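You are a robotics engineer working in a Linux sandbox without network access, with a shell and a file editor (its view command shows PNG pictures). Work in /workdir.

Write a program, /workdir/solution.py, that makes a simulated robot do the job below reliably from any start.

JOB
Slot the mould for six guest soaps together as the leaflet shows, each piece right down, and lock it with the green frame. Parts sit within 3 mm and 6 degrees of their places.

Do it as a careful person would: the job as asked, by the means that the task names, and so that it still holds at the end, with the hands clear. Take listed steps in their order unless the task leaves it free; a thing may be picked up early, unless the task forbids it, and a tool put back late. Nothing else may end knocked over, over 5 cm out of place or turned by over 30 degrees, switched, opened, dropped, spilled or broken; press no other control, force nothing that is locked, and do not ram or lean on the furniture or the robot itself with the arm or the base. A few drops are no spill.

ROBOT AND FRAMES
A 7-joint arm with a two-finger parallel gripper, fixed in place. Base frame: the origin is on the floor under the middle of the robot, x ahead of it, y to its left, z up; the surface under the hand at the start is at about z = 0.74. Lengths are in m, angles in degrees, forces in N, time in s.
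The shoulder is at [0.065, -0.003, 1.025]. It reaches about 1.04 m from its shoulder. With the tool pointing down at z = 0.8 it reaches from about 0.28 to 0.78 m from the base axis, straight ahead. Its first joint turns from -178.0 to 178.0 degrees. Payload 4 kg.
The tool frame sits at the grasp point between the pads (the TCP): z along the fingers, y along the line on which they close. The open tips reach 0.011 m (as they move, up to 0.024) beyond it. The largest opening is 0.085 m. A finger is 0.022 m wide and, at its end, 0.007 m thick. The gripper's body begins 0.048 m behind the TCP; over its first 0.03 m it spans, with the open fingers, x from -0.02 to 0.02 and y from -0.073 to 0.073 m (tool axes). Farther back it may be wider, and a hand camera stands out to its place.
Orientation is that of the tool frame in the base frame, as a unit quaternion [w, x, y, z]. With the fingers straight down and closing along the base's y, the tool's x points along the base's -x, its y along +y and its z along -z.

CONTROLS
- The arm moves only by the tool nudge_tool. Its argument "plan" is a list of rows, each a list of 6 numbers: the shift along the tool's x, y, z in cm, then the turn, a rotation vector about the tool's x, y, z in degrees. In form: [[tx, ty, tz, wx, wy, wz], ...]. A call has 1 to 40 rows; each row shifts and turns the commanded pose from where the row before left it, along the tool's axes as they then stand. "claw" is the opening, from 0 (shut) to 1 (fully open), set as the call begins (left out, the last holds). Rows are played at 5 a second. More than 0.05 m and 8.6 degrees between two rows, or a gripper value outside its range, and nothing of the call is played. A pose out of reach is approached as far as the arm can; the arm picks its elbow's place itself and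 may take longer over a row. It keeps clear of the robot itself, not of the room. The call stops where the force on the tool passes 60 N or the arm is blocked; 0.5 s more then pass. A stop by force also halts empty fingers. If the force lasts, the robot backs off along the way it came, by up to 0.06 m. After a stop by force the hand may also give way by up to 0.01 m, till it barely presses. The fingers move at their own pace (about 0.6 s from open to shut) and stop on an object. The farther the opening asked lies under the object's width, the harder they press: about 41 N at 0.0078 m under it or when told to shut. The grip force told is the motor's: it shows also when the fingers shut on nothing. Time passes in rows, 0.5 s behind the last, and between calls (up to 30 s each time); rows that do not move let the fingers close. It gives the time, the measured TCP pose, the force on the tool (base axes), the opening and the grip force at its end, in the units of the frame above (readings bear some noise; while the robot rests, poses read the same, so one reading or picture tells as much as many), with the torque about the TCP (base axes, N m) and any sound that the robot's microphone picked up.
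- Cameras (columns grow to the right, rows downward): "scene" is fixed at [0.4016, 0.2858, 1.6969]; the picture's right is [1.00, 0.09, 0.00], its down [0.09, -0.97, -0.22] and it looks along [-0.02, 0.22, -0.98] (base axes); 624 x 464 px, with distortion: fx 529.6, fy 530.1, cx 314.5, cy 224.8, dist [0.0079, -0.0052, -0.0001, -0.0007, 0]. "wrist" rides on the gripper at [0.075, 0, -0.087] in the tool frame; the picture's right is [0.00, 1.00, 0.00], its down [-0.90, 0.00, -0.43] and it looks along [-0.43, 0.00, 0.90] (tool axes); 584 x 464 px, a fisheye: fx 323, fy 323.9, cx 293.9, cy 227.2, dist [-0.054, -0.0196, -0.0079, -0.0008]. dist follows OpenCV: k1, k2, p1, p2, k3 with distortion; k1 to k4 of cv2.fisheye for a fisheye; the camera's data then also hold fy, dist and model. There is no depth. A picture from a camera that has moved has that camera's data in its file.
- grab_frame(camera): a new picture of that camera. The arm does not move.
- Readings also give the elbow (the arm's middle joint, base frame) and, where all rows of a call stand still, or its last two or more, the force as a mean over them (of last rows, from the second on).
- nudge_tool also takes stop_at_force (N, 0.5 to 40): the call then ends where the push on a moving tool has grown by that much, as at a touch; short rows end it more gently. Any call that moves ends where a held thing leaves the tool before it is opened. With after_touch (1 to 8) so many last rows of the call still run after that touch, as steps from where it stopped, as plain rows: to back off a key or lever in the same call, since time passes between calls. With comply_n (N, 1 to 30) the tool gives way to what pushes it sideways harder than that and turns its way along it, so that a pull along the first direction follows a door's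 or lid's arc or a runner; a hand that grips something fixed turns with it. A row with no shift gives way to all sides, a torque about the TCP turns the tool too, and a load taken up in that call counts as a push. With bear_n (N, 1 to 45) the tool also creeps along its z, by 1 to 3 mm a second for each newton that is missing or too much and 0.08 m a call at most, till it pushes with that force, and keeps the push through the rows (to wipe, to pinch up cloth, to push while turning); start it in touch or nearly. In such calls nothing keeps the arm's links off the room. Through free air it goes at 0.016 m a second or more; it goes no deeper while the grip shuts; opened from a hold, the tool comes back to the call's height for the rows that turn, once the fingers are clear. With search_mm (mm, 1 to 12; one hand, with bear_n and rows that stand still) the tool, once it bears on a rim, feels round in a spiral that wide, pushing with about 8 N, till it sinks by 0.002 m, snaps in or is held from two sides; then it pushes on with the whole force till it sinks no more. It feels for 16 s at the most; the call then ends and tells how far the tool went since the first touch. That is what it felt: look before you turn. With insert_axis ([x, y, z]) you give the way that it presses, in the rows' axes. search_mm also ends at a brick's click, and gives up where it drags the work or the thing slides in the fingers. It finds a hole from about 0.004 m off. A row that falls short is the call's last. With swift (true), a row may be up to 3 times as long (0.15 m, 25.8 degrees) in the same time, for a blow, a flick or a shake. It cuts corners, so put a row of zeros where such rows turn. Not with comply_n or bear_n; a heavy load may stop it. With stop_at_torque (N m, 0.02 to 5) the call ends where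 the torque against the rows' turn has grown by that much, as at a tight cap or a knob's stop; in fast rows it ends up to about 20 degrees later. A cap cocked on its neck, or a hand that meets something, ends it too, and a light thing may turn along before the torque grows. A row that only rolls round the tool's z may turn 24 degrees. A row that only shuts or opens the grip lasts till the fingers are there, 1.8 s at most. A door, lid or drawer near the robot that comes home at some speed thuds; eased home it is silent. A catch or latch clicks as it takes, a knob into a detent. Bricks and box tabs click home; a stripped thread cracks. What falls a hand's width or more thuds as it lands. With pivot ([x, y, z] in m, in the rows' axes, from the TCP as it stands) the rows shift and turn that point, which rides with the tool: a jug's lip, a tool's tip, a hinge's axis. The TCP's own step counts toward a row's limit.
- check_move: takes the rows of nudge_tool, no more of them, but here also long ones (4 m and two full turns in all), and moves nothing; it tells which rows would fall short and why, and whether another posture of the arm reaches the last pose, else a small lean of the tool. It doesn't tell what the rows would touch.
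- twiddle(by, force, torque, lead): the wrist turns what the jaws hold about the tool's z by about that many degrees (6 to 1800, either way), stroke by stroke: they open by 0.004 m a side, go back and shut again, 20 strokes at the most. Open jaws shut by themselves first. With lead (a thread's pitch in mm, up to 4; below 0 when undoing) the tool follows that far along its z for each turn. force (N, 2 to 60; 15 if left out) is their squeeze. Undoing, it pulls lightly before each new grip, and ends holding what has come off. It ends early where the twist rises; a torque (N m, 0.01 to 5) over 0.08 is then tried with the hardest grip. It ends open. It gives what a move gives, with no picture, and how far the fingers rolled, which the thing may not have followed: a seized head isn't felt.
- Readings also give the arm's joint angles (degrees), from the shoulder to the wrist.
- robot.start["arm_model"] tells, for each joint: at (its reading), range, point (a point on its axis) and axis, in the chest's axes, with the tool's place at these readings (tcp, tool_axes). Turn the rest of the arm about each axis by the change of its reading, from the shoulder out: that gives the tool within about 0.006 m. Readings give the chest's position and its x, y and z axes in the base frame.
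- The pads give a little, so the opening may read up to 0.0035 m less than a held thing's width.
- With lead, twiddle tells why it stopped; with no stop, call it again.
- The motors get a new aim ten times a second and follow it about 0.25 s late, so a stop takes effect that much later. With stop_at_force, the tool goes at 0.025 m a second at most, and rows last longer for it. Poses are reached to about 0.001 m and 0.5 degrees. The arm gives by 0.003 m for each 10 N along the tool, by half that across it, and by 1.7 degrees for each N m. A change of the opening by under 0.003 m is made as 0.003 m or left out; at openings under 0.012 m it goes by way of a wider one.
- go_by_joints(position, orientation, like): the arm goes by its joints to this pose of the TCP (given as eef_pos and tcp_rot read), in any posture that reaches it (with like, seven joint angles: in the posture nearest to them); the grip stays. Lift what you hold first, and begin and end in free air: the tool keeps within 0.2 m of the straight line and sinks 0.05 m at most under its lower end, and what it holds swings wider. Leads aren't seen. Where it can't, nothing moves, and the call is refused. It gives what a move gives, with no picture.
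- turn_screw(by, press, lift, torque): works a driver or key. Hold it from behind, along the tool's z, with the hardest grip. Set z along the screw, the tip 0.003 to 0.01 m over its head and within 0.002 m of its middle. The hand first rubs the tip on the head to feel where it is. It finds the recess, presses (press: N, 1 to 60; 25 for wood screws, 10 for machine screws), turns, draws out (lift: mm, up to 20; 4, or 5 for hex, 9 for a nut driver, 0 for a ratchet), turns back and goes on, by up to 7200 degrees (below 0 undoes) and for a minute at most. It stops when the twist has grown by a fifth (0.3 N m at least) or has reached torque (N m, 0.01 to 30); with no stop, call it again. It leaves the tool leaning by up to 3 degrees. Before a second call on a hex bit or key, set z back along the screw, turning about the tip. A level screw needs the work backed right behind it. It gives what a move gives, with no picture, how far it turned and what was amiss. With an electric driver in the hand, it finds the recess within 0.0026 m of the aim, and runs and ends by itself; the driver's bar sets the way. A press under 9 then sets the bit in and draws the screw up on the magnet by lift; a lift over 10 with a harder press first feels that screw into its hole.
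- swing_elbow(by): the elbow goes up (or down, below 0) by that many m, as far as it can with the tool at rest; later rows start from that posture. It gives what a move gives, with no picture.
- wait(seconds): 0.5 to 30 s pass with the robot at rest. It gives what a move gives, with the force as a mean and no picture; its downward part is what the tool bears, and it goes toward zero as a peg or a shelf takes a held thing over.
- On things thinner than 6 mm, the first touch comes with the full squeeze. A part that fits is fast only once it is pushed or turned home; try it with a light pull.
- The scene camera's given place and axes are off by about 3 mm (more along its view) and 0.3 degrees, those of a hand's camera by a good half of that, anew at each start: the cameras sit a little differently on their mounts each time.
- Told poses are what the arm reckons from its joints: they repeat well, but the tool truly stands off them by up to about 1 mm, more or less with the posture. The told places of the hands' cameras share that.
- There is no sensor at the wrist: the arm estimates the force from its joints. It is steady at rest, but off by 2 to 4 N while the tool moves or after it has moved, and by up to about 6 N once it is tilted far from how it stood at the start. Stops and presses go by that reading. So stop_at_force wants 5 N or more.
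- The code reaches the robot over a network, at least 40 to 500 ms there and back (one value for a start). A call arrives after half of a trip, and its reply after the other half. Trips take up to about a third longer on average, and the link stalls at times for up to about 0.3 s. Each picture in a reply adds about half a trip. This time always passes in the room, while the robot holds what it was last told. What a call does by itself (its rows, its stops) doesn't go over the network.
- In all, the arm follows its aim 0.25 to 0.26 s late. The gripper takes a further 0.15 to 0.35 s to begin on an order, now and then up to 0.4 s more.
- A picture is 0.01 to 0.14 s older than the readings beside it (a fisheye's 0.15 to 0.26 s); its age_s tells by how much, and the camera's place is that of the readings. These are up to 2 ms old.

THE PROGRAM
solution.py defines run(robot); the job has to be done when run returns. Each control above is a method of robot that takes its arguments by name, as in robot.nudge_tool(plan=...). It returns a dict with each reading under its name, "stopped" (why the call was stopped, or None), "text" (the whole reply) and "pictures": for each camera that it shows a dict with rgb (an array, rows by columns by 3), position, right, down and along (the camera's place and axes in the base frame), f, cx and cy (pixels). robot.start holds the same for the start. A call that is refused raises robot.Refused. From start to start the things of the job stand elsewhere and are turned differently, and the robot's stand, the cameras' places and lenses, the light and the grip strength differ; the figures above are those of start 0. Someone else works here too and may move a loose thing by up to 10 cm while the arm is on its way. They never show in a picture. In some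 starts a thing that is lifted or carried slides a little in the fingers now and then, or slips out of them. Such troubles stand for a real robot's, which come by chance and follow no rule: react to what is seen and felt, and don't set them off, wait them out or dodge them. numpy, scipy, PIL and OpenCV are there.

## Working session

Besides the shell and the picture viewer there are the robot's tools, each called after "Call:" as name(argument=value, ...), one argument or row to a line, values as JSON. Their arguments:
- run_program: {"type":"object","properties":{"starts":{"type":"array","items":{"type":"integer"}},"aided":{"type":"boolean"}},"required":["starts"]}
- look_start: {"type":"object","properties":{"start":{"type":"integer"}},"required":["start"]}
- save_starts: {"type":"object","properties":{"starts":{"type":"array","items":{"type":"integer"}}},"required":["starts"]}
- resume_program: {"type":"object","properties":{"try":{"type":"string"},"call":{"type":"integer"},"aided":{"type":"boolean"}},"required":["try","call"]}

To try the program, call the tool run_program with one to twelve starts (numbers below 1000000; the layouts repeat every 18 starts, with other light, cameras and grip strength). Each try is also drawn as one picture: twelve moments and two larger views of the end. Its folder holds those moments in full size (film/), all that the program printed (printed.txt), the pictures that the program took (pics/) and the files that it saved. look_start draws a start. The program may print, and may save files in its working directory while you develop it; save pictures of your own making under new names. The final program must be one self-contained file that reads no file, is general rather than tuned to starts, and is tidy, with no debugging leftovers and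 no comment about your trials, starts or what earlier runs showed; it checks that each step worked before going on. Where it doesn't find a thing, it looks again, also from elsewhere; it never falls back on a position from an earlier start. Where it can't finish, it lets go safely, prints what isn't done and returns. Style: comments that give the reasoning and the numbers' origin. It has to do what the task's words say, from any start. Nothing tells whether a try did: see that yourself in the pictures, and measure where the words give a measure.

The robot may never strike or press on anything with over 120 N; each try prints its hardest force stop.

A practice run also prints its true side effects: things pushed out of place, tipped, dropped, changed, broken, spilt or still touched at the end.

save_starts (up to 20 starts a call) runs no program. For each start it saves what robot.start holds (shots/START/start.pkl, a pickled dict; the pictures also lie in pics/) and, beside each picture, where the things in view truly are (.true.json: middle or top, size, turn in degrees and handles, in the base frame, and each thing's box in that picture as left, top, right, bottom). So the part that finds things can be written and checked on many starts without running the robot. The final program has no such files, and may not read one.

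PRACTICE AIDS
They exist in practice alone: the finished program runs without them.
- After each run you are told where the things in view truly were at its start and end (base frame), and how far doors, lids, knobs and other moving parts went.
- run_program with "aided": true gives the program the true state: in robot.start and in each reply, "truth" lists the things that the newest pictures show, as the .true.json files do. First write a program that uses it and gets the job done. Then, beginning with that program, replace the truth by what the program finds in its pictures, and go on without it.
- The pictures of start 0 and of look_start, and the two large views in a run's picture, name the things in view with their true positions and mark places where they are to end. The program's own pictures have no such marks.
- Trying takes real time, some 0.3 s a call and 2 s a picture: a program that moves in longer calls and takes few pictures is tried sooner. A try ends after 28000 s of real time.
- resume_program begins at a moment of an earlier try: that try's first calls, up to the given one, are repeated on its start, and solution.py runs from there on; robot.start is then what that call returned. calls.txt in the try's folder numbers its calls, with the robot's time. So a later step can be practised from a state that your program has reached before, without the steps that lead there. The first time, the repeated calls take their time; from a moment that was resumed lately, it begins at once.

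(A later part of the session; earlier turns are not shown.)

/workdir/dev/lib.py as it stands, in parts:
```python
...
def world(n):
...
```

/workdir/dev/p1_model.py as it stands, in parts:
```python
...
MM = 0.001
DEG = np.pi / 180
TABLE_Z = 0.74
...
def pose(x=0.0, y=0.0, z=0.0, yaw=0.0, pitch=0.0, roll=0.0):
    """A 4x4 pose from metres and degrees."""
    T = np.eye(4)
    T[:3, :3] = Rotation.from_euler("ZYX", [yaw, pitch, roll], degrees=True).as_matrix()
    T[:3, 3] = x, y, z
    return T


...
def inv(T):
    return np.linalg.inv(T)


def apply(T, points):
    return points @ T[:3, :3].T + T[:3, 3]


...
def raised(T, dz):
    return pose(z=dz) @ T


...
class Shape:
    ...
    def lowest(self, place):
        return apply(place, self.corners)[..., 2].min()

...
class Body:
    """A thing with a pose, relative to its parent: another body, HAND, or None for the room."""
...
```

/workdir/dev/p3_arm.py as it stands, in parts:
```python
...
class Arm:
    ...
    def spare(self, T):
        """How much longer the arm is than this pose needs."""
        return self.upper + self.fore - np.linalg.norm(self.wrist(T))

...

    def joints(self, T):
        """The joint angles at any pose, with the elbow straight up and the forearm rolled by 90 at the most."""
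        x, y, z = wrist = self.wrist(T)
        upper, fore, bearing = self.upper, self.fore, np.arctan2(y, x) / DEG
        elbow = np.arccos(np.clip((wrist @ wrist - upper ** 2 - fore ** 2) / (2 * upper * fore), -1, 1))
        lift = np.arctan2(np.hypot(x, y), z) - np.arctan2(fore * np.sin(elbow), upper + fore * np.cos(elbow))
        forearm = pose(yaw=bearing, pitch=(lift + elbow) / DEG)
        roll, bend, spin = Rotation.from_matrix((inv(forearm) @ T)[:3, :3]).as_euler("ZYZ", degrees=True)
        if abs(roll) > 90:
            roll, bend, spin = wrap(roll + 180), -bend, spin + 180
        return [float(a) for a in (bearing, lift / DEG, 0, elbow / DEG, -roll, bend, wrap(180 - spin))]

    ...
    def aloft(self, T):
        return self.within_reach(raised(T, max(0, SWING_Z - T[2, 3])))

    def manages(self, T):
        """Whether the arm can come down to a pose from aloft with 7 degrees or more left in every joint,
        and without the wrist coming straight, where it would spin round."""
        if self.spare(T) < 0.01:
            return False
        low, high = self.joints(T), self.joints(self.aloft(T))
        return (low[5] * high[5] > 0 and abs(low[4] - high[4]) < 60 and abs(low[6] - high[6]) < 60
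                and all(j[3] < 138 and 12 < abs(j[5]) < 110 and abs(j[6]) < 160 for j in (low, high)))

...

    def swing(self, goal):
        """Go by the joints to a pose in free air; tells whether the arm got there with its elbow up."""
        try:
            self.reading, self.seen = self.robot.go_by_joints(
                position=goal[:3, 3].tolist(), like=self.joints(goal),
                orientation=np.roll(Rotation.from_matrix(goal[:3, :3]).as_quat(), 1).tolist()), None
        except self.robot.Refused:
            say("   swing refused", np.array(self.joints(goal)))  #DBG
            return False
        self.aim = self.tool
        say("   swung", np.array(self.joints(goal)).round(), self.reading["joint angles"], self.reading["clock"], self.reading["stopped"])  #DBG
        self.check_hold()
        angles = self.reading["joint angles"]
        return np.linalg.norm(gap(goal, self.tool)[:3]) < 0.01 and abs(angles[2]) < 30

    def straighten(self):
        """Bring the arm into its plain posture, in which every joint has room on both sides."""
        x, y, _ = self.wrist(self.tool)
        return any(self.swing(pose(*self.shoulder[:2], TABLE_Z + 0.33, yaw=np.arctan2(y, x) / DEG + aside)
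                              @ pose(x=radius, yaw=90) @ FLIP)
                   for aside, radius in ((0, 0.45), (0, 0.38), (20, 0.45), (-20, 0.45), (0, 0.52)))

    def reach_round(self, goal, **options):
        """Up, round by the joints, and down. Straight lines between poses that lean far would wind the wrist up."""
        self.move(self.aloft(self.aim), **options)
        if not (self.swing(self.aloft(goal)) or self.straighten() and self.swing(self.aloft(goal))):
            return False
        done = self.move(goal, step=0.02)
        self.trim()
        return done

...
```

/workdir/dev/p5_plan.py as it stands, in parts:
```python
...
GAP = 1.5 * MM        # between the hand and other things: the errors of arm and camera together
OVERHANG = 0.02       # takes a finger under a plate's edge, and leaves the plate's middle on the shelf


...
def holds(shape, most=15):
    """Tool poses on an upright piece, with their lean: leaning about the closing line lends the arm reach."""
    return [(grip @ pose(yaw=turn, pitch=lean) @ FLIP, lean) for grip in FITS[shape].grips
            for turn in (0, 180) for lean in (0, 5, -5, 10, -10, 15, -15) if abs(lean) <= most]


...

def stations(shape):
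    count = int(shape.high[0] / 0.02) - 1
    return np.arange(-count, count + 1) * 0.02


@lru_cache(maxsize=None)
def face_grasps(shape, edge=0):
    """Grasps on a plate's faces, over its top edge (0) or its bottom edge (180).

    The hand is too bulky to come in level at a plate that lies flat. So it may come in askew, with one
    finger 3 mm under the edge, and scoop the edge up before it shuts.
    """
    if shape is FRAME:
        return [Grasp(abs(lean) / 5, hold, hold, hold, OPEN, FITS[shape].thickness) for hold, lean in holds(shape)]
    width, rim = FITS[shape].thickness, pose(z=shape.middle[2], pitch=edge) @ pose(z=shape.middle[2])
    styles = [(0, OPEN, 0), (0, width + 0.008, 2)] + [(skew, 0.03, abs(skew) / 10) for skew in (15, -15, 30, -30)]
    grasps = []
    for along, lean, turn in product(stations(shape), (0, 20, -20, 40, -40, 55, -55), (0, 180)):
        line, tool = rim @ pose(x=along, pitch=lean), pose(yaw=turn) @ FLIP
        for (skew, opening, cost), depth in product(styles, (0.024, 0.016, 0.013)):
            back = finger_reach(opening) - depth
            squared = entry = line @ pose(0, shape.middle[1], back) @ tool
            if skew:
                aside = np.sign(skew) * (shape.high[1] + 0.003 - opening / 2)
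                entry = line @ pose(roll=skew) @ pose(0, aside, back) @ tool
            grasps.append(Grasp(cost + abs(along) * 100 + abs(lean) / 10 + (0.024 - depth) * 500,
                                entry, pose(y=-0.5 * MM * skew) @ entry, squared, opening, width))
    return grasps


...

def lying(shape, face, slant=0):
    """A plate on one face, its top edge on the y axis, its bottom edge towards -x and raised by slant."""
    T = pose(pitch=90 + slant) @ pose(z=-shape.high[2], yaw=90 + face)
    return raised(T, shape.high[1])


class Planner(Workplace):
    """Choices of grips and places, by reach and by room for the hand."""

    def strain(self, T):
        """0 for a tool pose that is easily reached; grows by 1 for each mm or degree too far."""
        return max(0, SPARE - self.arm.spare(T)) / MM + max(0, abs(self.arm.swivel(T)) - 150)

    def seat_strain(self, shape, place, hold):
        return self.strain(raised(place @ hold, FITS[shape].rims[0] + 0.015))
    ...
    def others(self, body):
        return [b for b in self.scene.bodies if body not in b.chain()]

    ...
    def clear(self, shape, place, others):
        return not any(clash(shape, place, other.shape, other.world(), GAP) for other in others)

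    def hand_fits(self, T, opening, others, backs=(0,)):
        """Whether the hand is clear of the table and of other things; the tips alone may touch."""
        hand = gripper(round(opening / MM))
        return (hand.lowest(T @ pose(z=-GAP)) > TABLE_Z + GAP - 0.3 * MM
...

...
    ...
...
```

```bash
                and all(self.clear(hand, T @ pose(z=-GAP - back), others) for back in backs))

    def workable(self, piece, place, grasps):
        """Those of the grasps with which the piece can be taken at this place."""
        others = self.others(piece)
        everything = others + [Body(piece.shape, place)]
        for grasp in grasps:
            entry = place @ grasp.entry
            # Within 25 degrees of level, the wrist and its cables would come too near the table.
            if (entry[2, 2] < -0.42 and self.hand_fits(entry, grasp.opening, everything, (0, 0.012, 0.03))
                    and self.hand_fits(place @ grasp.shut, grasp.width, others) and self.arm.manages(entry)):
                yield grasp

    def rests(self, piece, place):
        """Whether a plate would lie here undisturbed, its middle at least 2.5 mm within what bears it."""
        shape, others = piece.shape, self.others(piece)
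        x, z = np.meshgrid(np.arange(shape.low[0], shape.high[0], 2 * MM), np.arange(0, shape.high[2], MM))
        under = apply(place, np.c_[x.ravel(), 0 * x.ravel(), z.ravel()]) - [0, 0, shape.high[1] + MM]
        borne = np.any([other.shape.holds(apply(inv(other.world()), under)) for other in others], axis=0)
        if borne.sum() < 3 or not self.clear(shape, raised(place, 2 * GAP), others):
            return False
        outline = cv2.convexHull(np.float32(np.c_[x.ravel(), z.ravel()][borne] / MM))
        return cv2.pointPolygonTest(outline, (0, shape.middle[2] / MM), True) > 2.5

    def shelves(self, piece):
        """Places on a rack's rails, or on the pieces in it, at which a plate lies flat with its top edge
        standing out so that it can be taken by its faces; the best first."""
        grasps = sorted((g for g in face_grasps(piece.shape) if g.cost < 10), key=lambda g: g.cost)
        found = []
        for rack, yaw in product(self.racks, (0, 90, 180, 270)):
            edge = (rack.shape.corners[1:] @ pose(yaw=yaw)[:3, 0]).max()
            for along, z, face in product((0, 0.01, -0.01, 0.025, -0.025), (0.018, 0.053), (0, 180)):
                place = rack.local @ pose(yaw=yaw) @ pose(edge + OVERHANG, along, z) @ lying(piece.shape, face)
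                grasp = self.rests(piece, place) and next(self.workable(piece, place, grasps), None)
                if grasp:
                    found.append((grasp.cost + 50 * abs(along) + 40 * z + self.rng.uniform(0, 1), place))
        say("   shelves", np.sort([f[0] for f in found]))  #DBG
        return [place for _, place in sorted(found, key=lambda f: f[0])]

    def bare_places(self, piece, stances, avoid):
        """Places on the bare table for a piece in one of these stances, the nearest to its home first."""
        shape, home, grid = piece.shape, self.homes[piece], plan_grid(self.base.local[:2, 3])
        bare = np.max([self.scene.chart(view, grid, BLUE, TABLE_Z) for view in self.survey()], axis=0) > 0.5
        # What the piece itself covers will be bare once it is lifted.
        nodes = np.c_[grid.reshape(-1, 2), np.full(bare.size, TABLE_Z)]
        bare |= shape.holds(apply(inv(piece.world()), nodes), 0.009).reshape(bare.shape)
        self.bare = bare, grid  #DBG
        options = []
        for stance, turn in product(stances, range(-180, 180, 15)):
            yaw = heading(home) + turn
            mask = cv2.dilate(stencil([apply(stance, shape.points)[:, :2]], yaw), np.ones((5, 5)))
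            # Grain and blur spoil a few cells anywhere.
            spots = grid[::3, ::3][cv2.filter2D(np.float32(~bare), -1, mask)[::3, ::3] < 25]
            costs = np.linalg.norm(spots - home[:2, 3], axis=1) + abs(turn) * 0.5 * MM
            options += [(costs[n], pose(*spots[n], TABLE_Z, yaw=yaw) @ stance) for n in costs.argsort()[:150]]
        others = self.others(piece) + avoid
        return (place for _, place in sorted(options, key=lambda o: o[0])
                if self.room(shape, place, others) > 0.01 and self.strain(level(place, TRAVEL_Z) @ FLIP) < 1)

    def way_back(self, piece, avoid):
        """A grasp on a stray, and a place for it that brings it nearer to being in stock.

        Taken over its top edge, a plate can be stood in its rack. One that lies flat is first taken by its
        edges and laid on a shelf, and one that stands on its head is first laid flat.
        """
        shape, others = piece.shape, self.others(piece)
        if shape is FRAME:
            routes = [(face_grasps(shape), lambda: self.bare_places(piece, [np.eye(4)], avoid))]
        else:
            routes = [(face_grasps(shape), lambda: [self.homes[piece] @ pose(yaw=turn) for turn in (0, 180)]),
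                      (edge_grasps(shape), lambda: self.shelves(piece)),
                      (face_grasps(shape, 180), lambda: self.bare_places(piece, [lying(shape, f, 40) for f in (0, 180)], avoid))]
        for grasps, places in routes:
            # A little chance in the order keeps a grasp that has failed from being tried for ever.
            grasps = sorted(grasps, key=lambda g: g.cost + self.rng.uniform(0, 1))
            grasps = list(islice(self.workable(piece, piece.local, grasps), 20))
            say("   grasps", np.array([g.cost for g in grasps]))  #DBG
            for place in places() if grasps else ():
                for grasp in grasps:
                    tool = place @ grasp.squared
                    if self.hand_fits(tool, grasp.opening, others, (0, 0.02)) and self.arm.manages(tool):
                        return grasp, place
        return None, None
EOF
cat > dev/p6_job.py <<'EOF'


# ---------------------------------------------------------------- the job

PADS = pose(z=0.012)            # the middle of what the shut pads cover, in the tool frame
IN_PLANE = np.array([1, 0, 1, 0, 1, 0])     # the ways in which a piece can slide between the pads
CLEAR = 3.5 * MM      # over a rim: more than the error in a held piece's height
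DIP = 5 * MM          # under a rim: enough to tell a caught end from a free one although arm and pads give
# Shifts along and across (mm) at which a caught piece is tried again; the steps are smaller than the play.
DITHER = [(0, 0), (0.3, 0.4), (0.5, -0.7), (0.5, 1.1), (1.0, 0), (-0.7, 0), (0.8, -1.4)]


class Moved(Exception):
    """The mould is not where it was last seen."""


def stance(half, offset, heights):
    """A piece's pose over its seat from its lengthwise shift, its ends' shifts across and their heights."""
    shift, *across = offset
    return pose(shift, np.mean(across), np.mean(heights), yaw=(across[0] - across[1]) / (2 * half) / DEG,
                pitch=(heights[1] - heights[0]) / (2 * half) / DEG)


class Job(Planner):
    def __init__(self, robot):
        super().__init__(robot)
        # A held piece hangs on the pinch, which lies between the pads with its z pointing down the piece.
        self.pinch, self.anchor = Body(None, PADS, HAND), PADS
        self.held, self.width = None, 0.0

    # ------------------------------------------------------------ taking and setting down

    @property
    def in_hand(self):
        return self.held.world(np.eye(4))

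    def spot(self, view, piece):
        """Fit a piece that is about to be gripped; if it is not where it was last seen, look further."""
        if piece.parent is self.base or piece is self.frame:
            thing = piece.chain()[-1]
            there = self.settle(view, thing)
            if not there:
                self.find(thing)
            return there
        before = piece.local
        self.scene.search(view, piece, spread(5, 3, 0, 0, 0, 1))
        self.scene.fit([view], {piece: IN_RACK})
        there = self.scene.match(view, [piece]) > 0.4
        say("   spot", piece.shape.name, "match %.2f" % self.scene.match(view, [piece]), mmdeg(gap(before, piece.local)), vs_truth(self, piece, view))  #DBG
        snap(self, view, "spot")  #DBG
        if not there:
            piece.local = before
            self.lose(piece)
        return there

    def close_on(self, piece, hold):
        """Look at an upright piece from just above, go down and shut the fingers; tells whether they hold it."""
        self.arm.travel(raised(piece.world() @ hold, 0.04), claw=claw(OPEN))
        if not self.spot(self.arm.look(), piece):
            return False
        grasp = piece.world() @ hold
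        self.arm.move(raised(grasp, 0.03))
        self.arm.trim()
        if self.arm.move(grasp, step=0.005, stop_at_force=10):
            self.arm.grip(0)
            say("   width %.4f" % self.arm.opening, self.arm.reading["grip_force"], self.arm.reading["wrist_force"])  #DBG
            if -3.5 * MM < self.arm.opening - FITS[piece.shape].thickness < 2 * MM:
                return True
        self.let_go()
        self.lose(piece)
        return False

    def let_go(self, opening=OPEN):
        self.arm.grip(opening)
        self.arm.move(self.arm.aim @ pose(z=-0.045), step=0.015)

    def take(self, piece, in_hand):
        self.seats.pop(piece, None)
        self.pinch.local = self.anchor = PADS @ pose(pitch=np.arctan2(-in_hand[0, 2], -in_hand[2, 2]) / DEG)
        piece.parent, piece.local = self.pinch, inv(self.anchor) @ in_hand
        self.held, self.arm.holding, self.width = piece, True, self.arm.opening

    def pick(self, piece, hold):
        if not self.close_on(piece, hold):
            return False
        # The pads square the piece up between them; within their plane it stays as it stood.
        stood = gap(self.arm.tool @ PADS, piece.world() @ hold @ PADS) * IN_PLANE
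        self.take(piece, PADS @ twist(stood) @ inv(hold @ PADS))
        self.arm.move(raised(self.arm.aim, 0.025), step=0.008)
        return True

    def watch_held(self, view, slides=None):
        """Fit the held piece near its last place. Where it hangs clear, slides tells how far to look besides."""
        piece, pinch, leeway = self.held, self.pinch, FITS[self.held.shape].leeway
        if piece.shape is SIDE:
            # If its ledge slides out from between the pads, they close up and centre it anew.
            piece.local, self.width = piece.local @ pose(y=(self.arm.opening - self.width) / 2), self.arm.opening
        pinch.local = self.anchor
        self.scene.search(view, pinch, spread(0, 0, 3, 0, 0, 0))
        self.scene.fit([view], {pinch: (leeway, self.anchor)}, radii=(3, 2, 1.5, 1.5))
        share, near = self.scene.match(view, [piece]), pinch.local
        if slides is None: say("   held %.2f" % share, mmdeg(gap(self.anchor, near)), vs_truth(self, piece, view))  #DBG
        if slides is not None:
            # Half way to the pads' end is the middle of the places at which they could still hold it.
            pinch.local = self.anchor @ pose(z=0.01)
            for scale in (1, 0.4):
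                self.scene.search(view, pinch, slides * scale)
            self.scene.fit([view], {pinch: (leeway + slides * [0.15, 0, 1, 0, 1, 0], self.anchor)}, radii=(3, 2, 1.5, 1.5))
            far = self.scene.match(view, [piece])  #DBG
            if self.scene.match(view, [piece]) < share + 0.1:
                pinch.local = near
            slid = gap(self.anchor, pinch.local) * IN_PLANE
            say("   held %.2f %.2f" % (share, far), mmdeg(gap(self.anchor, pinch.local)), "w %.4f" % self.arm.opening, vs_truth(self, piece, view), "SLID" * int(np.linalg.norm(slid[:3]) > 2.5 * MM))  #DBG
            if (np.abs(slid) > spread(1.5, 1.5, 1.5, 1, 1, 1)).any():
                pinch.local, piece.local = pinch.local @ inv(twist(slid)), twist(slid) @ piece.local

    def set_down(self, place, opening=OPEN):
        """Lower the held piece to a place and let go; if it is caught on a rack's rail, try a little aside."""
        piece = self.held
        if not self.arm.reach_round(raised(place @ inv(self.in_hand), 0.04)):
            raise Unfinished(f"a {piece.shape.name} could not be carried back")
        if place[2, 2] > 0.9:
            view = self.arm.look()
            self.watch_held(view, spread(5, 0, 14, 0, 8, 0))
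            snap(self, view, "set down")  #DBG
        for across, turn in ((0, 0), (0.8, 0), (-0.8, 0), (0, 0.6), (0, -0.6), (1.6, 0), (-1.6, 0)):
            goal = place @ pose(y=across * MM, yaw=turn) @ inv(self.in_hand)
            self.arm.move(raised(goal, 0.018), step=0.008, stop_at_force=10)
            self.arm.trim()
            self.arm.move(raised(goal, -MM), step=0.003, stop_at_force=6)
            say("   set down", across, turn, mmdeg(gap(goal, self.arm.tool)), "%.1f" % ((self.arm.tool[2, 3] - goal[2, 3]) * 1e3), self.arm.reading["wrist_force"])  #DBG
            # The rails are 12 mm high.
            if self.arm.tool[2, 3] < goal[2, 3] + 6 * MM:
                break
        self.unhand()
        self.let_go(opening)

    def unhand(self):
        """The held piece is about to leave the hand, or has left it: a look will have to tell where it is."""
        self.lose(self.held)
        self.held, self.arm.holding = None, False

    def put_back(self):
        say("PUT BACK")  #DBG
        self.set_down(min((self.homes[self.held] @ pose(yaw=turn) for turn in (0, 180)),
                          key=lambda place: self.strain(raised(place @ inv(self.in_hand), 0.04))))

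    # ------------------------------------------------------------ putting things right

    def stand_up(self, side):
        """Set a tipped side upright by shutting the fingers on it where it should stand."""
        say("STAND UP")  #DBG
        hold = self.easiest_hold(side)
        self.arm.travel(raised(self.base.local @ self.seats[side] @ hold, 0.04), claw=0.5)
        if self.spot(self.arm.look(), side) and self.tipped(side):
            if self.arm.move(self.base.local @ self.seats[side] @ hold, step=0.005, stop_at_force=10):
                self.arm.grip(0)
                side.local = self.seats[side]
            self.let_go()
            self.settle(self.arm.look(), self.base)

    def take_out(self):
        """Undo the latest step, which stands in the way of an earlier one."""
        piece = max(self.seats, key=lambda p: ORDER.index(p.shape))
        say("TAKE OUT", piece.shape.name)  #DBG
        if self.pick(piece, self.easiest_hold(piece)):
            self.arm.move(raised(self.arm.aim, 0.03), step=0.008)
            self.put_back()

    def rescue(self, piece, avoid=()):
        """Take a stray one step back towards its home; tells whether there was a way to."""
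        grasp, place = self.way_back(piece, list(avoid))
        if grasp is None:
            return False
        say("RESCUE", piece.shape.name, "opening %.0f cost %.1f" % (grasp.opening * 1e3, grasp.cost), "tilt %.0f" % angle((piece.local @ grasp.entry)[:3, 2], [0, 0, -1]), "to", place[:3, 3].round(3).tolist(), "up %.2f" % place[2, 2], "clock", self.arm.reading["clock"])  #DBG
        if self.arm.reach_round(piece.local @ grasp.entry @ pose(z=-0.035), claw=claw(grasp.opening)):
            view = self.arm.look()
            before = piece.local  #DBG
            self.scene.fit([view], {piece: spread(0.7, 0.7, 0.7, 0.3, 0.3, 0.3)}, radii=(4, 3, 2, 1.5))
            say("   before grasp %.2f" % self.scene.match(view, [piece], (0, 2)), mmdeg(gap(before, piece.local)))  #DBG
            snap(self, view, "grasp")  #DBG
            self.arm.move(piece.local @ grasp.entry @ pose(z=-0.027))
            self.arm.trim()
            self.arm.move(piece.local @ grasp.entry, step=0.003, stop_at_force=8)
            say("   at grasp", mmdeg(gap(piece.local @ grasp.entry, self.arm.tool)), self.arm.reading["wrist_force"])  #DBG
            snap(self, self.arm.look(), "entry")  #DBG
            if within(piece.local @ grasp.entry, self.arm.tool, spread(5, 5, 5, 5, 5, 5)):
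                shut = piece.local @ grasp.shut
                self.arm.move(shut, step=0.003, stop_at_force=8)
                self.arm.grip(0)
                say("   width %.4f" % self.arm.opening, self.arm.reading["wrist_force"])  #DBG
                self.take(piece, inv(grasp.squared))
                lifted = self.arm.move(raised(shut, 0.04), step=0.005, stop_at_force=20)
                self.width = self.arm.opening
                say("   lifted", lifted, "width %.4f" % self.arm.opening)  #DBG
                snap(self, self.arm.look(), "lifted")  #DBG
                # A side is 5 mm thinner below its ledge, and the pads give by up to 3.5 mm.
                if lifted and -9 * MM < self.width - grasp.width < 3 * MM:
                    self.set_down(place, grasp.opening)
                    return True
                self.arm.move(shut, step=0.005, stop_at_force=8)
                self.unhand()
            self.let_go(grasp.opening)
        if piece not in self.missing:
            self.lose(piece)
        return True

    def bring_near(self):
        """Draw the mould in by a side till every seat is within reach; the frame may have to make way first."""
        way = self.nearer_way()
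        say("BRING NEAR", (way[1] - self.base.local)[:2, 3] * 1e3, "room to frame %.3f" % min(self.room(BASE, place, [self.frame]) for place in way))  #DBG
        if min(self.room(BASE, place, [self.frame]) for place in way) < 4 * MM:
            if self.rescue(self.frame, avoid=[Body(BASE, place) for place in way]):
                return
        side = min(self.sides(), key=lambda p: np.linalg.norm(p.world()[:3, 3] - self.arm.shoulder))
        if self.close_on(side, self.easiest_hold(side)):
            start = self.arm.tool
            self.arm.move(pose(*(way[1] - self.base.local)[:2, 3]) @ self.arm.aim, step=0.005, stop_at_force=20)
            self.base.local = pose(*(self.arm.tool - start)[:2, 3]) @ self.base.local
            self.let_go()
            if not self.settle(self.arm.look(), self.base, turn=5):
                self.find(self.base)

    # ------------------------------------------------------------ fitting

    def drift(self, piece, seat):
        """How far the parts that receive the piece stand off their places: x and y at its two ends."""
        fit = FITS[piece.shape]
        if fit.guide is None:
            return np.zeros((2, 2))
        guides = [p for p in self.seats if p.shape is fit.guide]
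        drifts = []
        for mark in apply(seat, fit.marks):
            guide = min(guides, key=lambda p: np.linalg.norm(self.seats[p][:2, 3] - mark[:2]))
            drifts.append(apply(inv(seat) @ guide.local @ inv(self.seats[guide]), mark)[:2])
        drifts = np.reshape(drifts - fit.marks[:, :2], (2, -1, 2)).mean(1)
        drifts[:, 1] += (drifts[:, 1] - drifts[:, 1].mean()) * (fit.half / fit.marks[0, 0] - 1)
        return drifts

    def insert(self, piece, seat):
        """Lower the held piece into its seat; tells whether it got there.

        Nothing is chamfered and the play is under a millimetre, about the arm's own step. So the piece
        goes in one end first, that end shifted clear of its wall; then it is shifted back to bring the
        other end clear, and levelled. Each of these steps is a light touch that a picture checks. If the
        piece was caught on a rim, it is lifted out and tried again a little to one side.
        """
        fit = FITS[piece.shape]
        # The end that the camera sees best goes first.
        lead_end = pose(yaw=0 if (inv(self.in_hand) @ CAMERA)[0, 3] > 0 else 180)
        seat = seat @ lead_end
        tips = np.array([[fit.half, 0, 0], [-fit.half, 0, 0]])

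        def tool_at(heights, offset=(0, 0, 0), by=slice(None)):
            offset = np.r_[rest[by].mean(), self.drift(piece, seat)[:, 1]] + offset
            return self.base.local @ seat @ stance(fit.half, offset, heights) @ lead_end @ inv(self.in_hand)

        def ends_seen(clear=False):
            view = self.arm.look()
            self.watch_held(view, spread(3, 0, 12, 0, 3, 0) if clear else None)
            if not self.settle(view, self.base, reach=4, turn=1.5, least=0.5 if clear else 0.2):
                raise Moved
            ends = apply(inv(self.base.local @ seat) @ piece.world(view.tool) @ lead_end, tips) - tips
            ends[:, :2] -= self.drift(piece, seat)
            say("      seen x", ends[:, 0] * 1e3, "y", ends[:, 1] * 1e3, "z", ends[:, 2] * 1e3, "F", self.arm.reading["wrist_force"], "drift", self.drift(piece, seat).T.ravel() * 1e3)  #DBG
            return ends

        rim = fit.rims[0]
        low, high = rim - DIP, rim + CLEAR
        # Each stage: the lengthwise shift, the ends that come down on a rim, their heights before and after.
        stages = [(-fit.lead, [0], (high, high + DIP + CLEAR), (low, high)), (fit.lead, [1], (low, high), (low, low))]
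        stages += [(0, [0, 1], (r + CLEAR,) * 2, (r - DIP,) * 2) for r in fit.rims[1:]]
        rest = self.drift(piece, seat)[:, 0]
        self.arm.travel(tool_at((rim + 0.025,) * 2), pivot=self.in_hand)
        ends_seen(clear=True)
        fails, sense = [0] * len(stages), [1] * len(stages)
        n, aside = 0, np.zeros(2)
        while n < len(stages):
            if max(fails) == len(DITHER) or any(map(self.tipped, self.sides())):
                return False
            shift, entering, before, after = stages[n]
            along, across = np.multiply(DITHER[fails[n]], MM)
            # The second end is tried round the line on which the first went in.
            aside = aside * (n == 1) + across * sense[n] * np.array([n != 1, 1])
            offset = np.r_[shift + along * (np.sign(shift) or 1), aside]
            upthrust = self.arm.upthrust
            self.arm.move(tool_at(before, offset, entering), step=0.004, stop_at_force=12)
            if n == 0:
                self.arm.trim()
                ends_seen()
                rest, upthrust = self.drift(piece, seat)[:, 0], self.arm.upthrust
            free = self.arm.move(tool_at(after, offset, entering), step=0.002, stop_at_force=8)
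            say("PECK", piece.shape.name, n, fails, offset * 1e3)  #DBG
            ends = ends_seen()
            # At rest, the force reading wanders by about 2 N from one small move to the next.
            entered = free and self.arm.upthrust < upthrust + 2.8 and (ends[:, 2] < np.add(after, 0.45 * DIP)).all()
            if entered and n == 1 and fit.guide is SIDE and piece is not self.frame:
                # An end that missed its groove is not caught: it pushes the light side out by the 2.15 mm
                # that it should reach into the groove, and would tip it further down.
                self.arm.move(tool_at((rim - 0.012,) * 2), step=0.003, stop_at_force=8)
                ends_seen()
                say("      pushed", (self.drift(piece, seat)[:, 0] - rest) * [1e3, -1e3])  #DBG
                entered = ((self.drift(piece, seat)[:, 0] - rest) * [1, -1]).max() < 1.2 * MM
            if entered:
                n += 1
                continue
            say("   FAILED", free, "%.1f" % (self.arm.upthrust - upthrust))  #DBG
            if fails[n] == 0:
                sense[n] = -np.sign(ends[entering, 1].mean())
            fails[n], n = fails[n] + 1, 0
            self.arm.move(raised(self.arm.aim, tool_at((rim + 0.02,) * 2)[2, 3] - self.arm.aim[2, 3]), step=0.005)
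            ends_seen(clear=True)
        self.arm.move(tool_at((min(after[0], fit.release + 5 * MM),) * 2), step=0.004, stop_at_force=12)
        self.arm.move(tool_at((fit.release,) * 2), step=0.002, stop_at_force=12)
        say("HOME", piece.shape.name)  #DBG
        return (ends_seen()[:, 2] < max(fit.release, 0) + 3 * MM).all()

    def place(self, piece, seat):
        """Try a few times to get the held piece into its seat; tells whether it is there."""
        for _ in range(3):
            if any(map(self.tipped, self.sides())):
                break
            try:
                if self.insert(piece, seat):
                    return True
            except Moved:
                say("MOVED")  #DBG
                self.find(self.base)
                if self.seat_strain(piece.shape, self.base.local @ seat, inv(self.in_hand)) > 8:
                    break
        return False

    def fit_next(self, shape):
        piece, hold, seat = self.plan(shape)
        if not self.pick(piece, hold):
            return
        if not self.place(piece, seat):
            return self.put_back()
        piece.local, piece.parent = level(inv(self.base.local) @ piece.world(self.arm.tool), seat[2, 3]), self.base
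        self.seats[piece], self.held = seat, None
        self.let_go()
        # A second picture, from 6 cm aside, tells the piece's height.
        above, here = self.arm.look(), self.arm.aim
        inward = np.sign((inv(here) @ self.base.local)[1, 3] or 1)
        self.arm.travel(raised(here, TABLE_Z + 0.15 - here[2, 3]) @ pose(y=0.06 * inward))
        self.audit([above, self.arm.look()], fresh=piece)

    # ------------------------------------------------------------ the whole

    def step(self):
        """Do the most urgent thing: first whatever has gone wrong, then the leaflet's next step."""
        due = next(shape for shape in ORDER if self.free_seats(shape))
        if self.missing:
            self.recover(self.missing[0])
            if self.seats and not self.missing:
                self.audit(self.look_round(self.base.local))
        elif self.strays:
            if not any(map(self.rescue, sorted(self.strays, key=lambda p: -apply(p.local, p.shape.middle)[2]))):
                raise Unfinished(f"a {self.strays[0].shape.name} lies where the hand cannot take it")
        elif any(ORDER.index(piece.shape) > ORDER.index(due) for piece in self.seats):
            self.take_out()
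        elif any(map(self.tipped, self.sides())):
            self.stand_up(next(filter(self.tipped, self.sides())))
        elif self.seats and self.out_of_reach(self.base.local) > 4:
            self.bring_near()
        else:
            self.fit_next(due)

    def prepare(self):
        self.arm.straighten()
        self.arm.grip(OPEN)
        self.calibrate()
        self.find(self.frame)
        for rack in self.racks:
            self.take_stock(rack)

    def assemble(self):
        # Eight steps do it if nothing goes wrong, and a fallen piece takes about six more.
        for _ in range(60):
            if len(self.seats) == len(self.pieces):
                return
            try:
                self.step()
            except Dropped:
                say("DROPPED", self.arm.reading["stopped"], self.arm.reading["eef_pos"], self.arm.reading["clock"])  #DBG
                self.unhand()
        raise Unfinished("too many tries have failed")

    def withdraw(self):
        """Set down gently whatever is still held, and take the hand clear."""
        if self.held is not None:
            self.arm.holding = False
            self.arm.travel(raised(self.homes[self.held] @ inv(self.in_hand), 0.04))
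            self.arm.move(raised(self.arm.aim, -0.041), step=0.003, stop_at_force=6)
            self.let_go(max(OPEN, self.arm.opening + 0.01))
        self.arm.move(self.arm.aloft(self.arm.aim))


def run(robot):
    job = Job(robot)
    try:
        job.prepare()
        job.assemble()
    except (Unfinished, robot.Refused) as reason:
        left = ", ".join(piece.shape.name for piece in job.pieces if piece not in job.seats)
        print(f"Not done: {reason}. Not in the mould: {left}.")
    job.withdraw()
EOF
mv dev/p4_job.py dev/old_p4_job.py
cat > dev/build.sh <<'EOF'
#!/bin/bash
# build.sh [final | harness-file]
cd /workdir
P="dev/p4_place.py dev/p5_plan.py dev/p6_job.py"
if [ "$1" = final ]; then cat dev/p0_head.py dev/p1_model.py dev/p2_vision.py dev/p3_arm.py $P | grep -v '#DBG' > solution.py
else cat dev/p1_model.py dev/p2_vision.py dev/p3_arm.py dev/dbg.py $P $1 > solution.py; fi
python3 -m py_compile solution.py && wc -l solution.py
EOF
cat > dev/lib.py <<'EOF'
import sys,time
for f in ('p1_model','p2_vision','p3_arm','dbg','p4_place','p5_plan','p6_job'): exec(compile(open(f'/workdir/dev/{f}.py').read(),f,'exec'))
class R:
    Refused=Exception
def world(n):
    r=R(); r.start=pickle.load(open(f'/workdir/shots/{n}/start.pkl','rb')); j=Job(r)
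    T=json.load(open(glob.glob(f'/workdir/shots/{n}/pics/*scene.true.json')[0]))
    T=T if isinstance(T,list) else T['things']
    g=lambda name:[t for t in T if t['name']==name]
    b=g('mould base')[0]; j.base.local=pose(*b['centre'][:2],.74,b['yaw'])
    f=g('clamping frame')[0]; j.frame.local=pose(*f['centre'][:2],.74,f['yaw'])
    l=np.array(g('long divider')[0]['centre'][:2]); ss=sorted([np.array(t['centre'][:2]) for t in g('mould side')],key=lambda c:np.linalg.norm(c-l))
    d=l-ss[0]; yaw=np.degrees(np.arctan2(d[1],d[0]))-90
    j.racks[0].local=pose(*l,.74,yaw)@pose(y=-.044)
    e=np.mean([t['centre'][:2] for t in g('mould end')],0); s=np.mean([t['centre'][:2] for t in g('short divider')],0); d=s-e
    j.racks[1].local=pose(*(e+s)/2,.74,np.degrees(np.arctan2(d[1],d[0]))-90)
    for p in j.pieces[:-1]: p.local,p.parent=p.world(),None
    j.homes={p:p.local for p in j.pieces}
    return j,r,T
def seat_up_to(j,k):
    """seat the first k pieces in leaflet order"""
    todo=sorted(j.pieces,key=lambda p:ORDER.index(p.shape))
    for p in todo[:k]:
        s=j.free_seats(p.shape)[0][0]; j.seats[p]=s; p.local,p.parent=s,j.base
    return todo[k] if k<8 else None
EOF
python3 - <<'EOF'
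p='/workdir/dev/dbg.py'; s=open(p).read()
s=s.replace("""bodies=[(b.shape.name,b.local,None if b.parent is None else 'hand' if b.parent is HAND else job.scene.bodies.index(b.parent)) for b in job.scene.bodies])""",
"""bodies=[(b.shape.name,b.world(np.eye(4)) if b.held() else b.local,None if b.parent is None else 'hand' if b.held() else job.scene.bodies.index(b.parent)) for b in job.scene.bodies])""")
s+='''
def describe(p):
    W=p.world(); return 'at %s low %.1f x^ %.2f y^ %.2f z^ %.2f'%(apply(W,p.shape.middle).round(3).tolist(),(p.shape.lowest(W)-TABLE_Z)*1e3,W[2,0],W[2,1],W[2,2])
'''
open(p,'w').write(s)
EOF
cat > dev/t14.py <<'EOF'
exec(open('/workdir/dev/lib.py').read())
say=lambda *a:None
for n in range(18):
    try: j,r,T=world(n)
    except Exception as e: print(n,'ERR',e); continue
    o=j.out_of_reach(j.base.local); out='%2d oor %4.0f'%(n,o)
    if o>4:
        w=j.nearer_way(); out+=' shift %3.0f room %4.0f'%(np.linalg.norm((w[1]-j.base.local)[:2,3])*1e3,min(j.room(BASE,p,[j.frame]) for p in w)*1e3)
    else: out+=' '*20
    for k in (0,1,2,3,4,5,6):
        j,r,T=world(n); p=seat_up_to(j,k); t=time.time()
        sh=j.shelves(p); out+=' | %s %2d/%d %.0fs'%(p.shape.name[:2],len(sh),len({round(s[2,1]) for s in sh}),time.time()-t)
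    print(out,flush=True)
EOF
timeout 550 python3 dev/t14.py
```

```text
      3 width 0.0039       6 width 0.0040       3 width 0.0041       4 width 0.0079       2 width 0.0080       2 width 0.0082       1 width 0.0096       1 width 0.0097       3 width 0.0101       6 width 0.0127       4 width 0.0128       3 width 0.0129  0 oor   24 shift  25 room   12 | si  6/2 7s | si  6/2 7s | en  4/2 7s | en  4/2 3s | sh  6/2 5s | sh  6/2 9s | lo 12/2 7s
 1 oor   33 shift  35 room   12 | si  6/2 7s | si  6/2 4s | en  4/2 6s | en 12/2 4s | sh 22/2 4s | sh 22/2 8s | lo 22/2 9s
 2 oor    0                     | si  0/0 10s | si  0/0 12s | en  0/0 7s | en  0/0 4s | sh  0/0 6s | sh  0/0 6s | lo  5/2 5s
 3 oor    0                     | si  6/2 3s | si  6/2 4s | en  0/0 4s | en  2/2 2s | sh 12/2 3s | sh 12/2 3s | lo 10/2 5s
 4 oor    0                     | si  0/0 6s | si  0/0 7s | en  0/0 3s | en  8/2 3s | sh  8/2 3s | sh  8/2 3s | lo  8/2 4s
 5 oor    0                     | si  4/2 5s | si  4/2 5s | en  4/2 5s | en  4/2 2s | sh  4/2 2s | sh  4/2 4s | lo  4/2 5s
 6 oor    0                     | si  6/2 3s | si  6/2 2s | en  0/0 3s | en  0/0 2s | sh  8/2 2s | sh  8/2 3s | lo  4/2 4s
 7 oor    0                     | si  6/2 4s | si  6/2 7s | en  0/0 4s | en  0/0 3s | sh 10/2 2s | sh 10/2 3s | lo 14/2 6s
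 8 oor   41 shift  45 room   -8 | si  0/0 7s | si  0/0 6s | en  4/2 5s | en  4/2 2s | sh  4/2 4s | sh  4/2 4s | lo  8/2 4s
 9 oor    0                     | si  6/2 4s | si  6/2 4s | en  0/0 4s | en  0/0 2s | sh  8/2 3s | sh  8/2 4s | lo  6/2 5s
10 oor   48 shift  50 room    6 | si  6/2 5s | si  6/2 4s | en  4/2 3s | en  4/2 2s | sh  6/2 2s | sh  6/2 5s | lo  6/2 5s
11 oor    7 shift  10 room   24 | si  6/2 3s | si  6/2 4s | en  0/0 3s | en  0/0 2s | sh 10/2 3s | sh 10/2 4s | lo  4/2 4s
12 oor   84 shift  90 room  -53 | si  6/2 3s | si  6/2 5s | en  0/0 5s | en  0/0 2s | sh  8/2 3s | sh  8/2 5s | lo  2/2 8s
13 oor    0                     | si  0/0 8s | si  0/0 8s | en  4/2 3s | en  4/2 2s | sh  4/2 4s | sh  4/2 7s | lo 16/2 6s
14 oor   49 shift  50 room   13 | si  6/2 4s | si  6/2 4s | en  4/2 3s | en  8/2 2s | sh 18/2 2s | sh 18/2 3s | lo 26/2 4s
15 oor   44 shift  45 room    9 | si  6/2 4s | si  6/2 5s | en  0/0 4s | en  0/0 3s | sh 10/2 2s | sh 10/2 4s | lo  8/2 6s
16 oor    0                     | si  6/2 3s | si  6/2 4s | en  0/0 3s | en  2/2 2s | sh 12/2 2s | sh 12/2 3s | lo 12/2 4s
```

```bash
cd /workdir; cat > dev/t15.py <<'EOF'
exec(open('/workdir/dev/lib.py').read())
say=lambda *a:None
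for n,k in [(int(a.split(',')[0]),int(a.split(',')[1])) for a in sys.argv[1:]]:
    j,r,T=world(n); p=seat_up_to(j,k); others=j.others(p)
    grasps=sorted((g for g in face_grasps(p.shape) if g.cost<10),key=lambda g:g.cost)
    print('layout',n,p.shape.name)
    for rack,yaw in product(j.racks,(0,90,180,270)):
        edge=(rack.shape.corners[1:]@pose(yaw=yaw)[:3,0]).max()
        res=[]
        for along,z in product((0,0.01,-0.01,0.025,-0.025),(0.018,0.053)):
            place=rack.local@pose(yaw=yaw)@pose(edge+OVERHANG,along,z)@lying(p.shape,0)
            if not j.rests(p,place): continue
            a=[g for g in grasps if (place@g.entry)[2,2]<-.42 and j.hand_fits(place@g.entry,g.opening,[Body(p.shape,place)],(0,.012,.03))]
            b=[g for g in a if j.hand_fits(place@g.entry,g.opening,others,(0,.012,.03))]
            c=[g for g in b if j.hand_fits(place@g.shut,g.width,others)]
            d=[g for g in c if j.arm.manages(place@g.entry)]
            res.append('%d/%d/%d/%d@%d'%(len(a),len(b),len(c),len(d),z*1e3)); last=place@a[0].entry if a else None
        print('  ',rack.shape.name[12:17],yaw,res, '' if not res or last is None else (np.round(j.arm.joints(last)),np.round(j.arm.joints(j.arm.aloft(last)))[3:],'%.3f'%j.arm.spare(last)))
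EOF
python3 dev/t15.py 2,0 2,2 2,4 6,2 8,0
```

```text
layout 2 side
   long  0 [] 
   long  90 [] 
   long  180 [] 
   long  270 [] 
   short 0 ['22/20/20/0@53', '22/22/22/0@53', '22/20/20/0@53'] (array([-20.,  77.,   0., 162.,  52., -93., -39.]), array([ 155.,   79.,  -53., -116.]), '0.579')
   short 90 [] 
   short 180 ['22/22/22/0@53', '22/22/22/0@53', '22/22/22/0@53'] (array([ 35.,  95.,   0.,   0.,  15., 144., 107.]), array([ 17.,  17., 149., 110.]), '-0.116')
   short 270 [] 
layout 2 end
   long  0 ['8/8/8/0@18', '8/8/8/0@18'] (array([ 120.,   60.,    0.,  131.,  -69.,  -63., -101.]), array([128.,  85.,  57., 128.]), '0.413')
   long  90 [] 
   long  180 [] 
   long  270 ['8/8/8/0@18', '8/8/8/0@18', '8/8/8/0@18', '8/8/8/0@18', '8/8/8/0@18'] (array([ 98.,  97.,   0.,   0.,  42., 128., 141.]), array([ 17.,  47., 134., 148.]), '-0.049')
   short 0 [] 
   short 90 [] 
   short 180 ['14/14/14/0@53', '14/14/14/0@53', '14/14/14/0@53'] (array([ 35.,  95.,   0.,   0.,  15., 144., 107.]), array([ 17.,  17., 149., 110.]), '-0.116')
   short 270 [] 
layout 2 short divider
   long  0 ['8/8/8/0@18', '8/8/8/0@18'] (array([ 120.,   60.,    0.,  130.,  -69.,  -63., -101.]), array([128.,  85.,  57., 128.]), '0.412')
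   long  90 [] 
   long  180 [] 
   long  270 ['8/8/8/0@18', '8/8/8/0@18', '8/8/8/0@18', '8/8/8/0@18', '8/8/8/0@18'] (array([ 98.,  97.,   0.,   0.,  42., 128., 141.]), array([ 17.,  47., 134., 148.]), '-0.048')
   short 0 ['8/8/8/0@18', '8/8/8/0@18', '8/8/8/0@18', '8/8/8/0@18', '8/8/8/0@18'] (array([ -19.,   89.,    0.,  161.,   53., -101.,  -30.]), array([ 157.,   79.,  -53., -116.]), '0.576')
   short 90 [] 
   short 180 [] 
   short 270 ['8/0/0/0@18', '8/0/0/0@18', '8/0/0/0@18'] (array([ 66.,  63.,   0.,  92.,  59.,  71., 114.]), array([ 90.,  54.,  86., 136.]), '0.218')
layout 6 end
   long  0 [] 
   long  90 [] 
   long  180 ['8/8/8/0@18', '8/8/8/0@18'] (array([ 55.,  96.,   0.,   0., -14., 142.,  74.]), array([ 17., -17., 149.,  70.]), '-0.151')
   long  270 ['8/8/8/0@18', '8/8/8/0@18'] (array([ 87.,  85.,   0.,  30.,  43., 108., 135.]), array([ 27.,  50., 122., 151.]), '0.025')
   short 0 [] 
   short 90 [] 
   short 180 ['14/14/14/0@53', '14/14/14/0@53', '14/14/14/0@53'] (array([ 26.,  94.,   0.,   0.,  26., 142., 121.]), array([ 17.,  29., 146., 124.]), '-0.201')
   short 270 [] 
layout 8 side
   long  0 [] 
   long  90 [] 
   long  180 [] 
   long  270 [] 
   short 0 ['22/22/22/0@53', '22/22/22/0@53', '22/22/22/0@53'] (array([  6.,  61.,   0., 150.,  34., -85., -71.]), array([ 145.,   55.,  -43., -114.]), '0.518')
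   short 90 [] 
   short 180 ['22/22/22/0@53', '22/22/22/0@53', '22/22/22/0@53'] (array([ 36.,  94.,   0.,   0.,  14., 145., 106.]), array([ 17.,  16., 149., 108.]), '-0.214')
   short 270 [] 
```

```bash
cd /workdir; python3 - <<'EOF'
p='/workdir/dev/p3_arm.py'; s=open(p).read()
s=s.replace('''    def joints(self, T):
        """The joint angles at any pose, with the elbow straight up and the forearm rolled by 90 at the most."""''','''    def joints(self, T, like=None):
        """The joint angles at any pose, with the elbow straight up. Of the wrist's two postures, that with
        the forearm rolled less is taken, or that which the arm has at the pose like."""''')
s=s.replace('''        if abs(roll) > 90:
''','''        if abs(roll) > 90 if like is None else self.joints(like)[5] < 0:
''')
s=s.replace('''from aloft with 7 degrees or more left in every joint,''','''from aloft with some degrees left in every joint,''')
s=s.replace('''        low, high = self.joints(T), self.joints(self.aloft(T))
        return (low[5] * high[5] > 0 and abs(low[4] - high[4]) < 60 and abs(low[6] - high[6]) < 60
                and all(j[3] < 138 and 12 < abs(j[5]) < 110 and abs(j[6]) < 160 for j in (low, high)))''','''        low, high = self.joints(T), self.joints(self.aloft(T), like=T)
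        return (np.abs(np.subtract(low, high)).max() < 60
                and all(j[3] < 138 and 15 < abs(j[5]) < 110 and abs(j[6]) < 160 for j in (low, high)))''')
s=s.replace('''    def swing(self, goal):''','''    def swing(self, goal, like=None):''')
s=s.replace('like=self.joints(goal),','like=self.joints(goal, like),').replace('np.array(self.joints(goal))','np.array(self.joints(goal, like))')
s=s.replace('''        if not (self.swing(self.aloft(goal)) or self.straighten() and self.swing(self.aloft(goal))):''','''        over = self.aloft(goal)
        if not (self.swing(over, goal) or self.straighten() and self.swing(over, goal)):''')
open(p,'w').write(s)

p='/workdir/dev/p5_plan.py'; s=open(p).read()
s=s.replace('''OVERHANG = 0.02       # takes a finger under a plate's edge, and leaves the plate's middle on the shelf
''','')
a=s.index('def lying('); b=s.index('class Planner')
s=s[:a]+'''def lying(shape, up, slant=0):
    """A plate with its middle over the origin and its y axis up (1) or down (-1); slant raises its bottom
    edge. A side that lies on its ledge, 39 mm from that edge, slants the other way by itself."""
    slant += np.arctan2(shape.low[1] + shape.high[1], 0.039) / DEG * (up > 0)
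    T = pose(pitch=90 + slant) @ pose(z=-shape.middle[2], yaw=90 * up)
    return raised(T, -shape.lowest(T))


'''+s[b:]
a=s.index('    def rests('); b=s.index('    def bare_places')
s=s[:a]+'''    def rests(self, piece, place):
        """Whether a plate would lie here undisturbed, its middle at least 5 mm within what bears it."""
        shape, others = piece.shape, self.others(piece)
        points = apply(place, shape.points)
        feet = points[points[:, 2] < points[:, 2].min() + 0.3 * MM] - [0, 0, MM]
        feet = feet[np.any([other.shape.holds(apply(inv(other.world()), feet)) for other in others], axis=0)]
        return (len(feet) > 2
                and cv2.pointPolygonTest(cv2.convexHull(np.float32(feet[:, :2] / MM)), place[:2, :3] @ shape.middle / MM
                                         + place[:2, 3] / MM, True) > 5
                and self.clear(shape, raised(place, 2 * GAP), others))

    def shelves(self, piece):
        """Places, drawn at random, at which a plate lies on a rack's rails or on the pieces in it, and
        stands out so far that it can be taken by its faces; the best first."""
        shape, found = piece.shape, []
        flat = lying(shape, np.sign(piece.local[2, 1]))
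        grasps = sorted(face_grasps(shape, leans=(0,)), key=lambda g: g.cost)
        for rack in [self.racks[n % 2] for n in range(6000)]:
            x, y, _ = self.rng.uniform(rack.shape.low, rack.shape.high)
            place = rack.local @ pose(x, y, self.rng.choice([0.018, 0.053]), yaw=self.rng.uniform(0, 360)) @ flat
            if self.rests(piece, place):
                # It may come to lie some 2 mm off in any direction.
                costs = [next((g.cost for g in self.workable(piece, place @ pose(x=off, z=-2 * MM), grasps)), np.inf)
                         for off in (-2 * MM, 2 * MM)]
                if max(costs) < np.inf:
                    found.append((max(costs) + 80 * place[2, 3], place))
            if len(found) == 16:
                break
        say("   shelves", np.sort([f[0] - 80 * TABLE_Z for f in found]))  #DBG
        return [place for _, place in sorted(found, key=lambda f: f[0])]

'''+s[b:]
s=s.replace('def face_grasps(shape, edge=0):','def face_grasps(shape, edge=0, leans=(0, 20, -20, 40, -40, 55, -55)):')
s=s.replace('product(stations(shape), (0, 20, -20, 40, -40, 55, -55), (0, 180))','product(stations(shape), leans, (0, 180))')
s=s.replace('[lying(shape, f, 40) for f in (0, 180)]','[lying(shape, up, 40) for up in (1, -1)]')
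s=s.replace('''def stations(shape):
    count = int(shape.high[0] / 0.02) - 1
    return np.arange(-count, count + 1) * 0.02''','''def stations(shape):
    """Places along a plate at which the 22 mm wide pads lie on it whole."""
    count = int((shape.high[0] - 0.012) / 0.014)
    return np.arange(-count, count + 1) * 0.014''')
open(p,'w').write(s)
EOF
cat > dev/t14.py <<'EOF'
exec(open('/workdir/dev/lib.py').read())
from multiprocessing import Pool
say=lambda *a:None
def one(n):
    out='%2d'%n
    for k,up in ((0,1),(1,1),(1,-1),(2,1),(3,1),(4,1),(6,1)):
        j,r,T=world(n); p=seat_up_to(j,k); t=time.process_time()
        p.local=pose(.3,.1,.74)@lying(p.shape,up)
        sh=j.shelves(p); out+=' | %s %2d %2.0f %2.0fs'%(p.shape.name[:2],len(sh),(p.shape.lowest(sh[0])-.74)*1e3 if sh else 0,time.process_time()-t)
    return out
if __name__=='__main__':
    for o in Pool(os.cpu_count()).imap(one,[int(a) for a in sys.argv[1:]]): print(o,flush=True)
EOF
nproc; export OMP_NUM_THREADS=1 OPENBLAS_NUM_THREADS=1; timeout 550 python3 dev/t14.py 2 4 6 8
```

```text
2
 2 | si 16 53 45s | si 16 18 43s | si 16 53 23s | en 16 53 32s | en  9 18 26s | sh 16 18 26s | lo 16 18 12s
 4 | si 16 53 38s | si 16 18 21s | si 16 53 16s | en 16 53 33s | en 13 18 25s | sh 16 18 20s | lo 16 18 12s
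 6 | si 16 53 40s | si 16 18 23s | si 16 53 20s | en 16 53 21s | en 10 18 29s | sh 16 18 24s | lo 16 18 13s
 8 | si 16 53 39s | si 16 18 29s | si 16 53 22s | en 16 53 23s | en  8 18 27s | sh 16 18 22s | lo 16 18 11s
```

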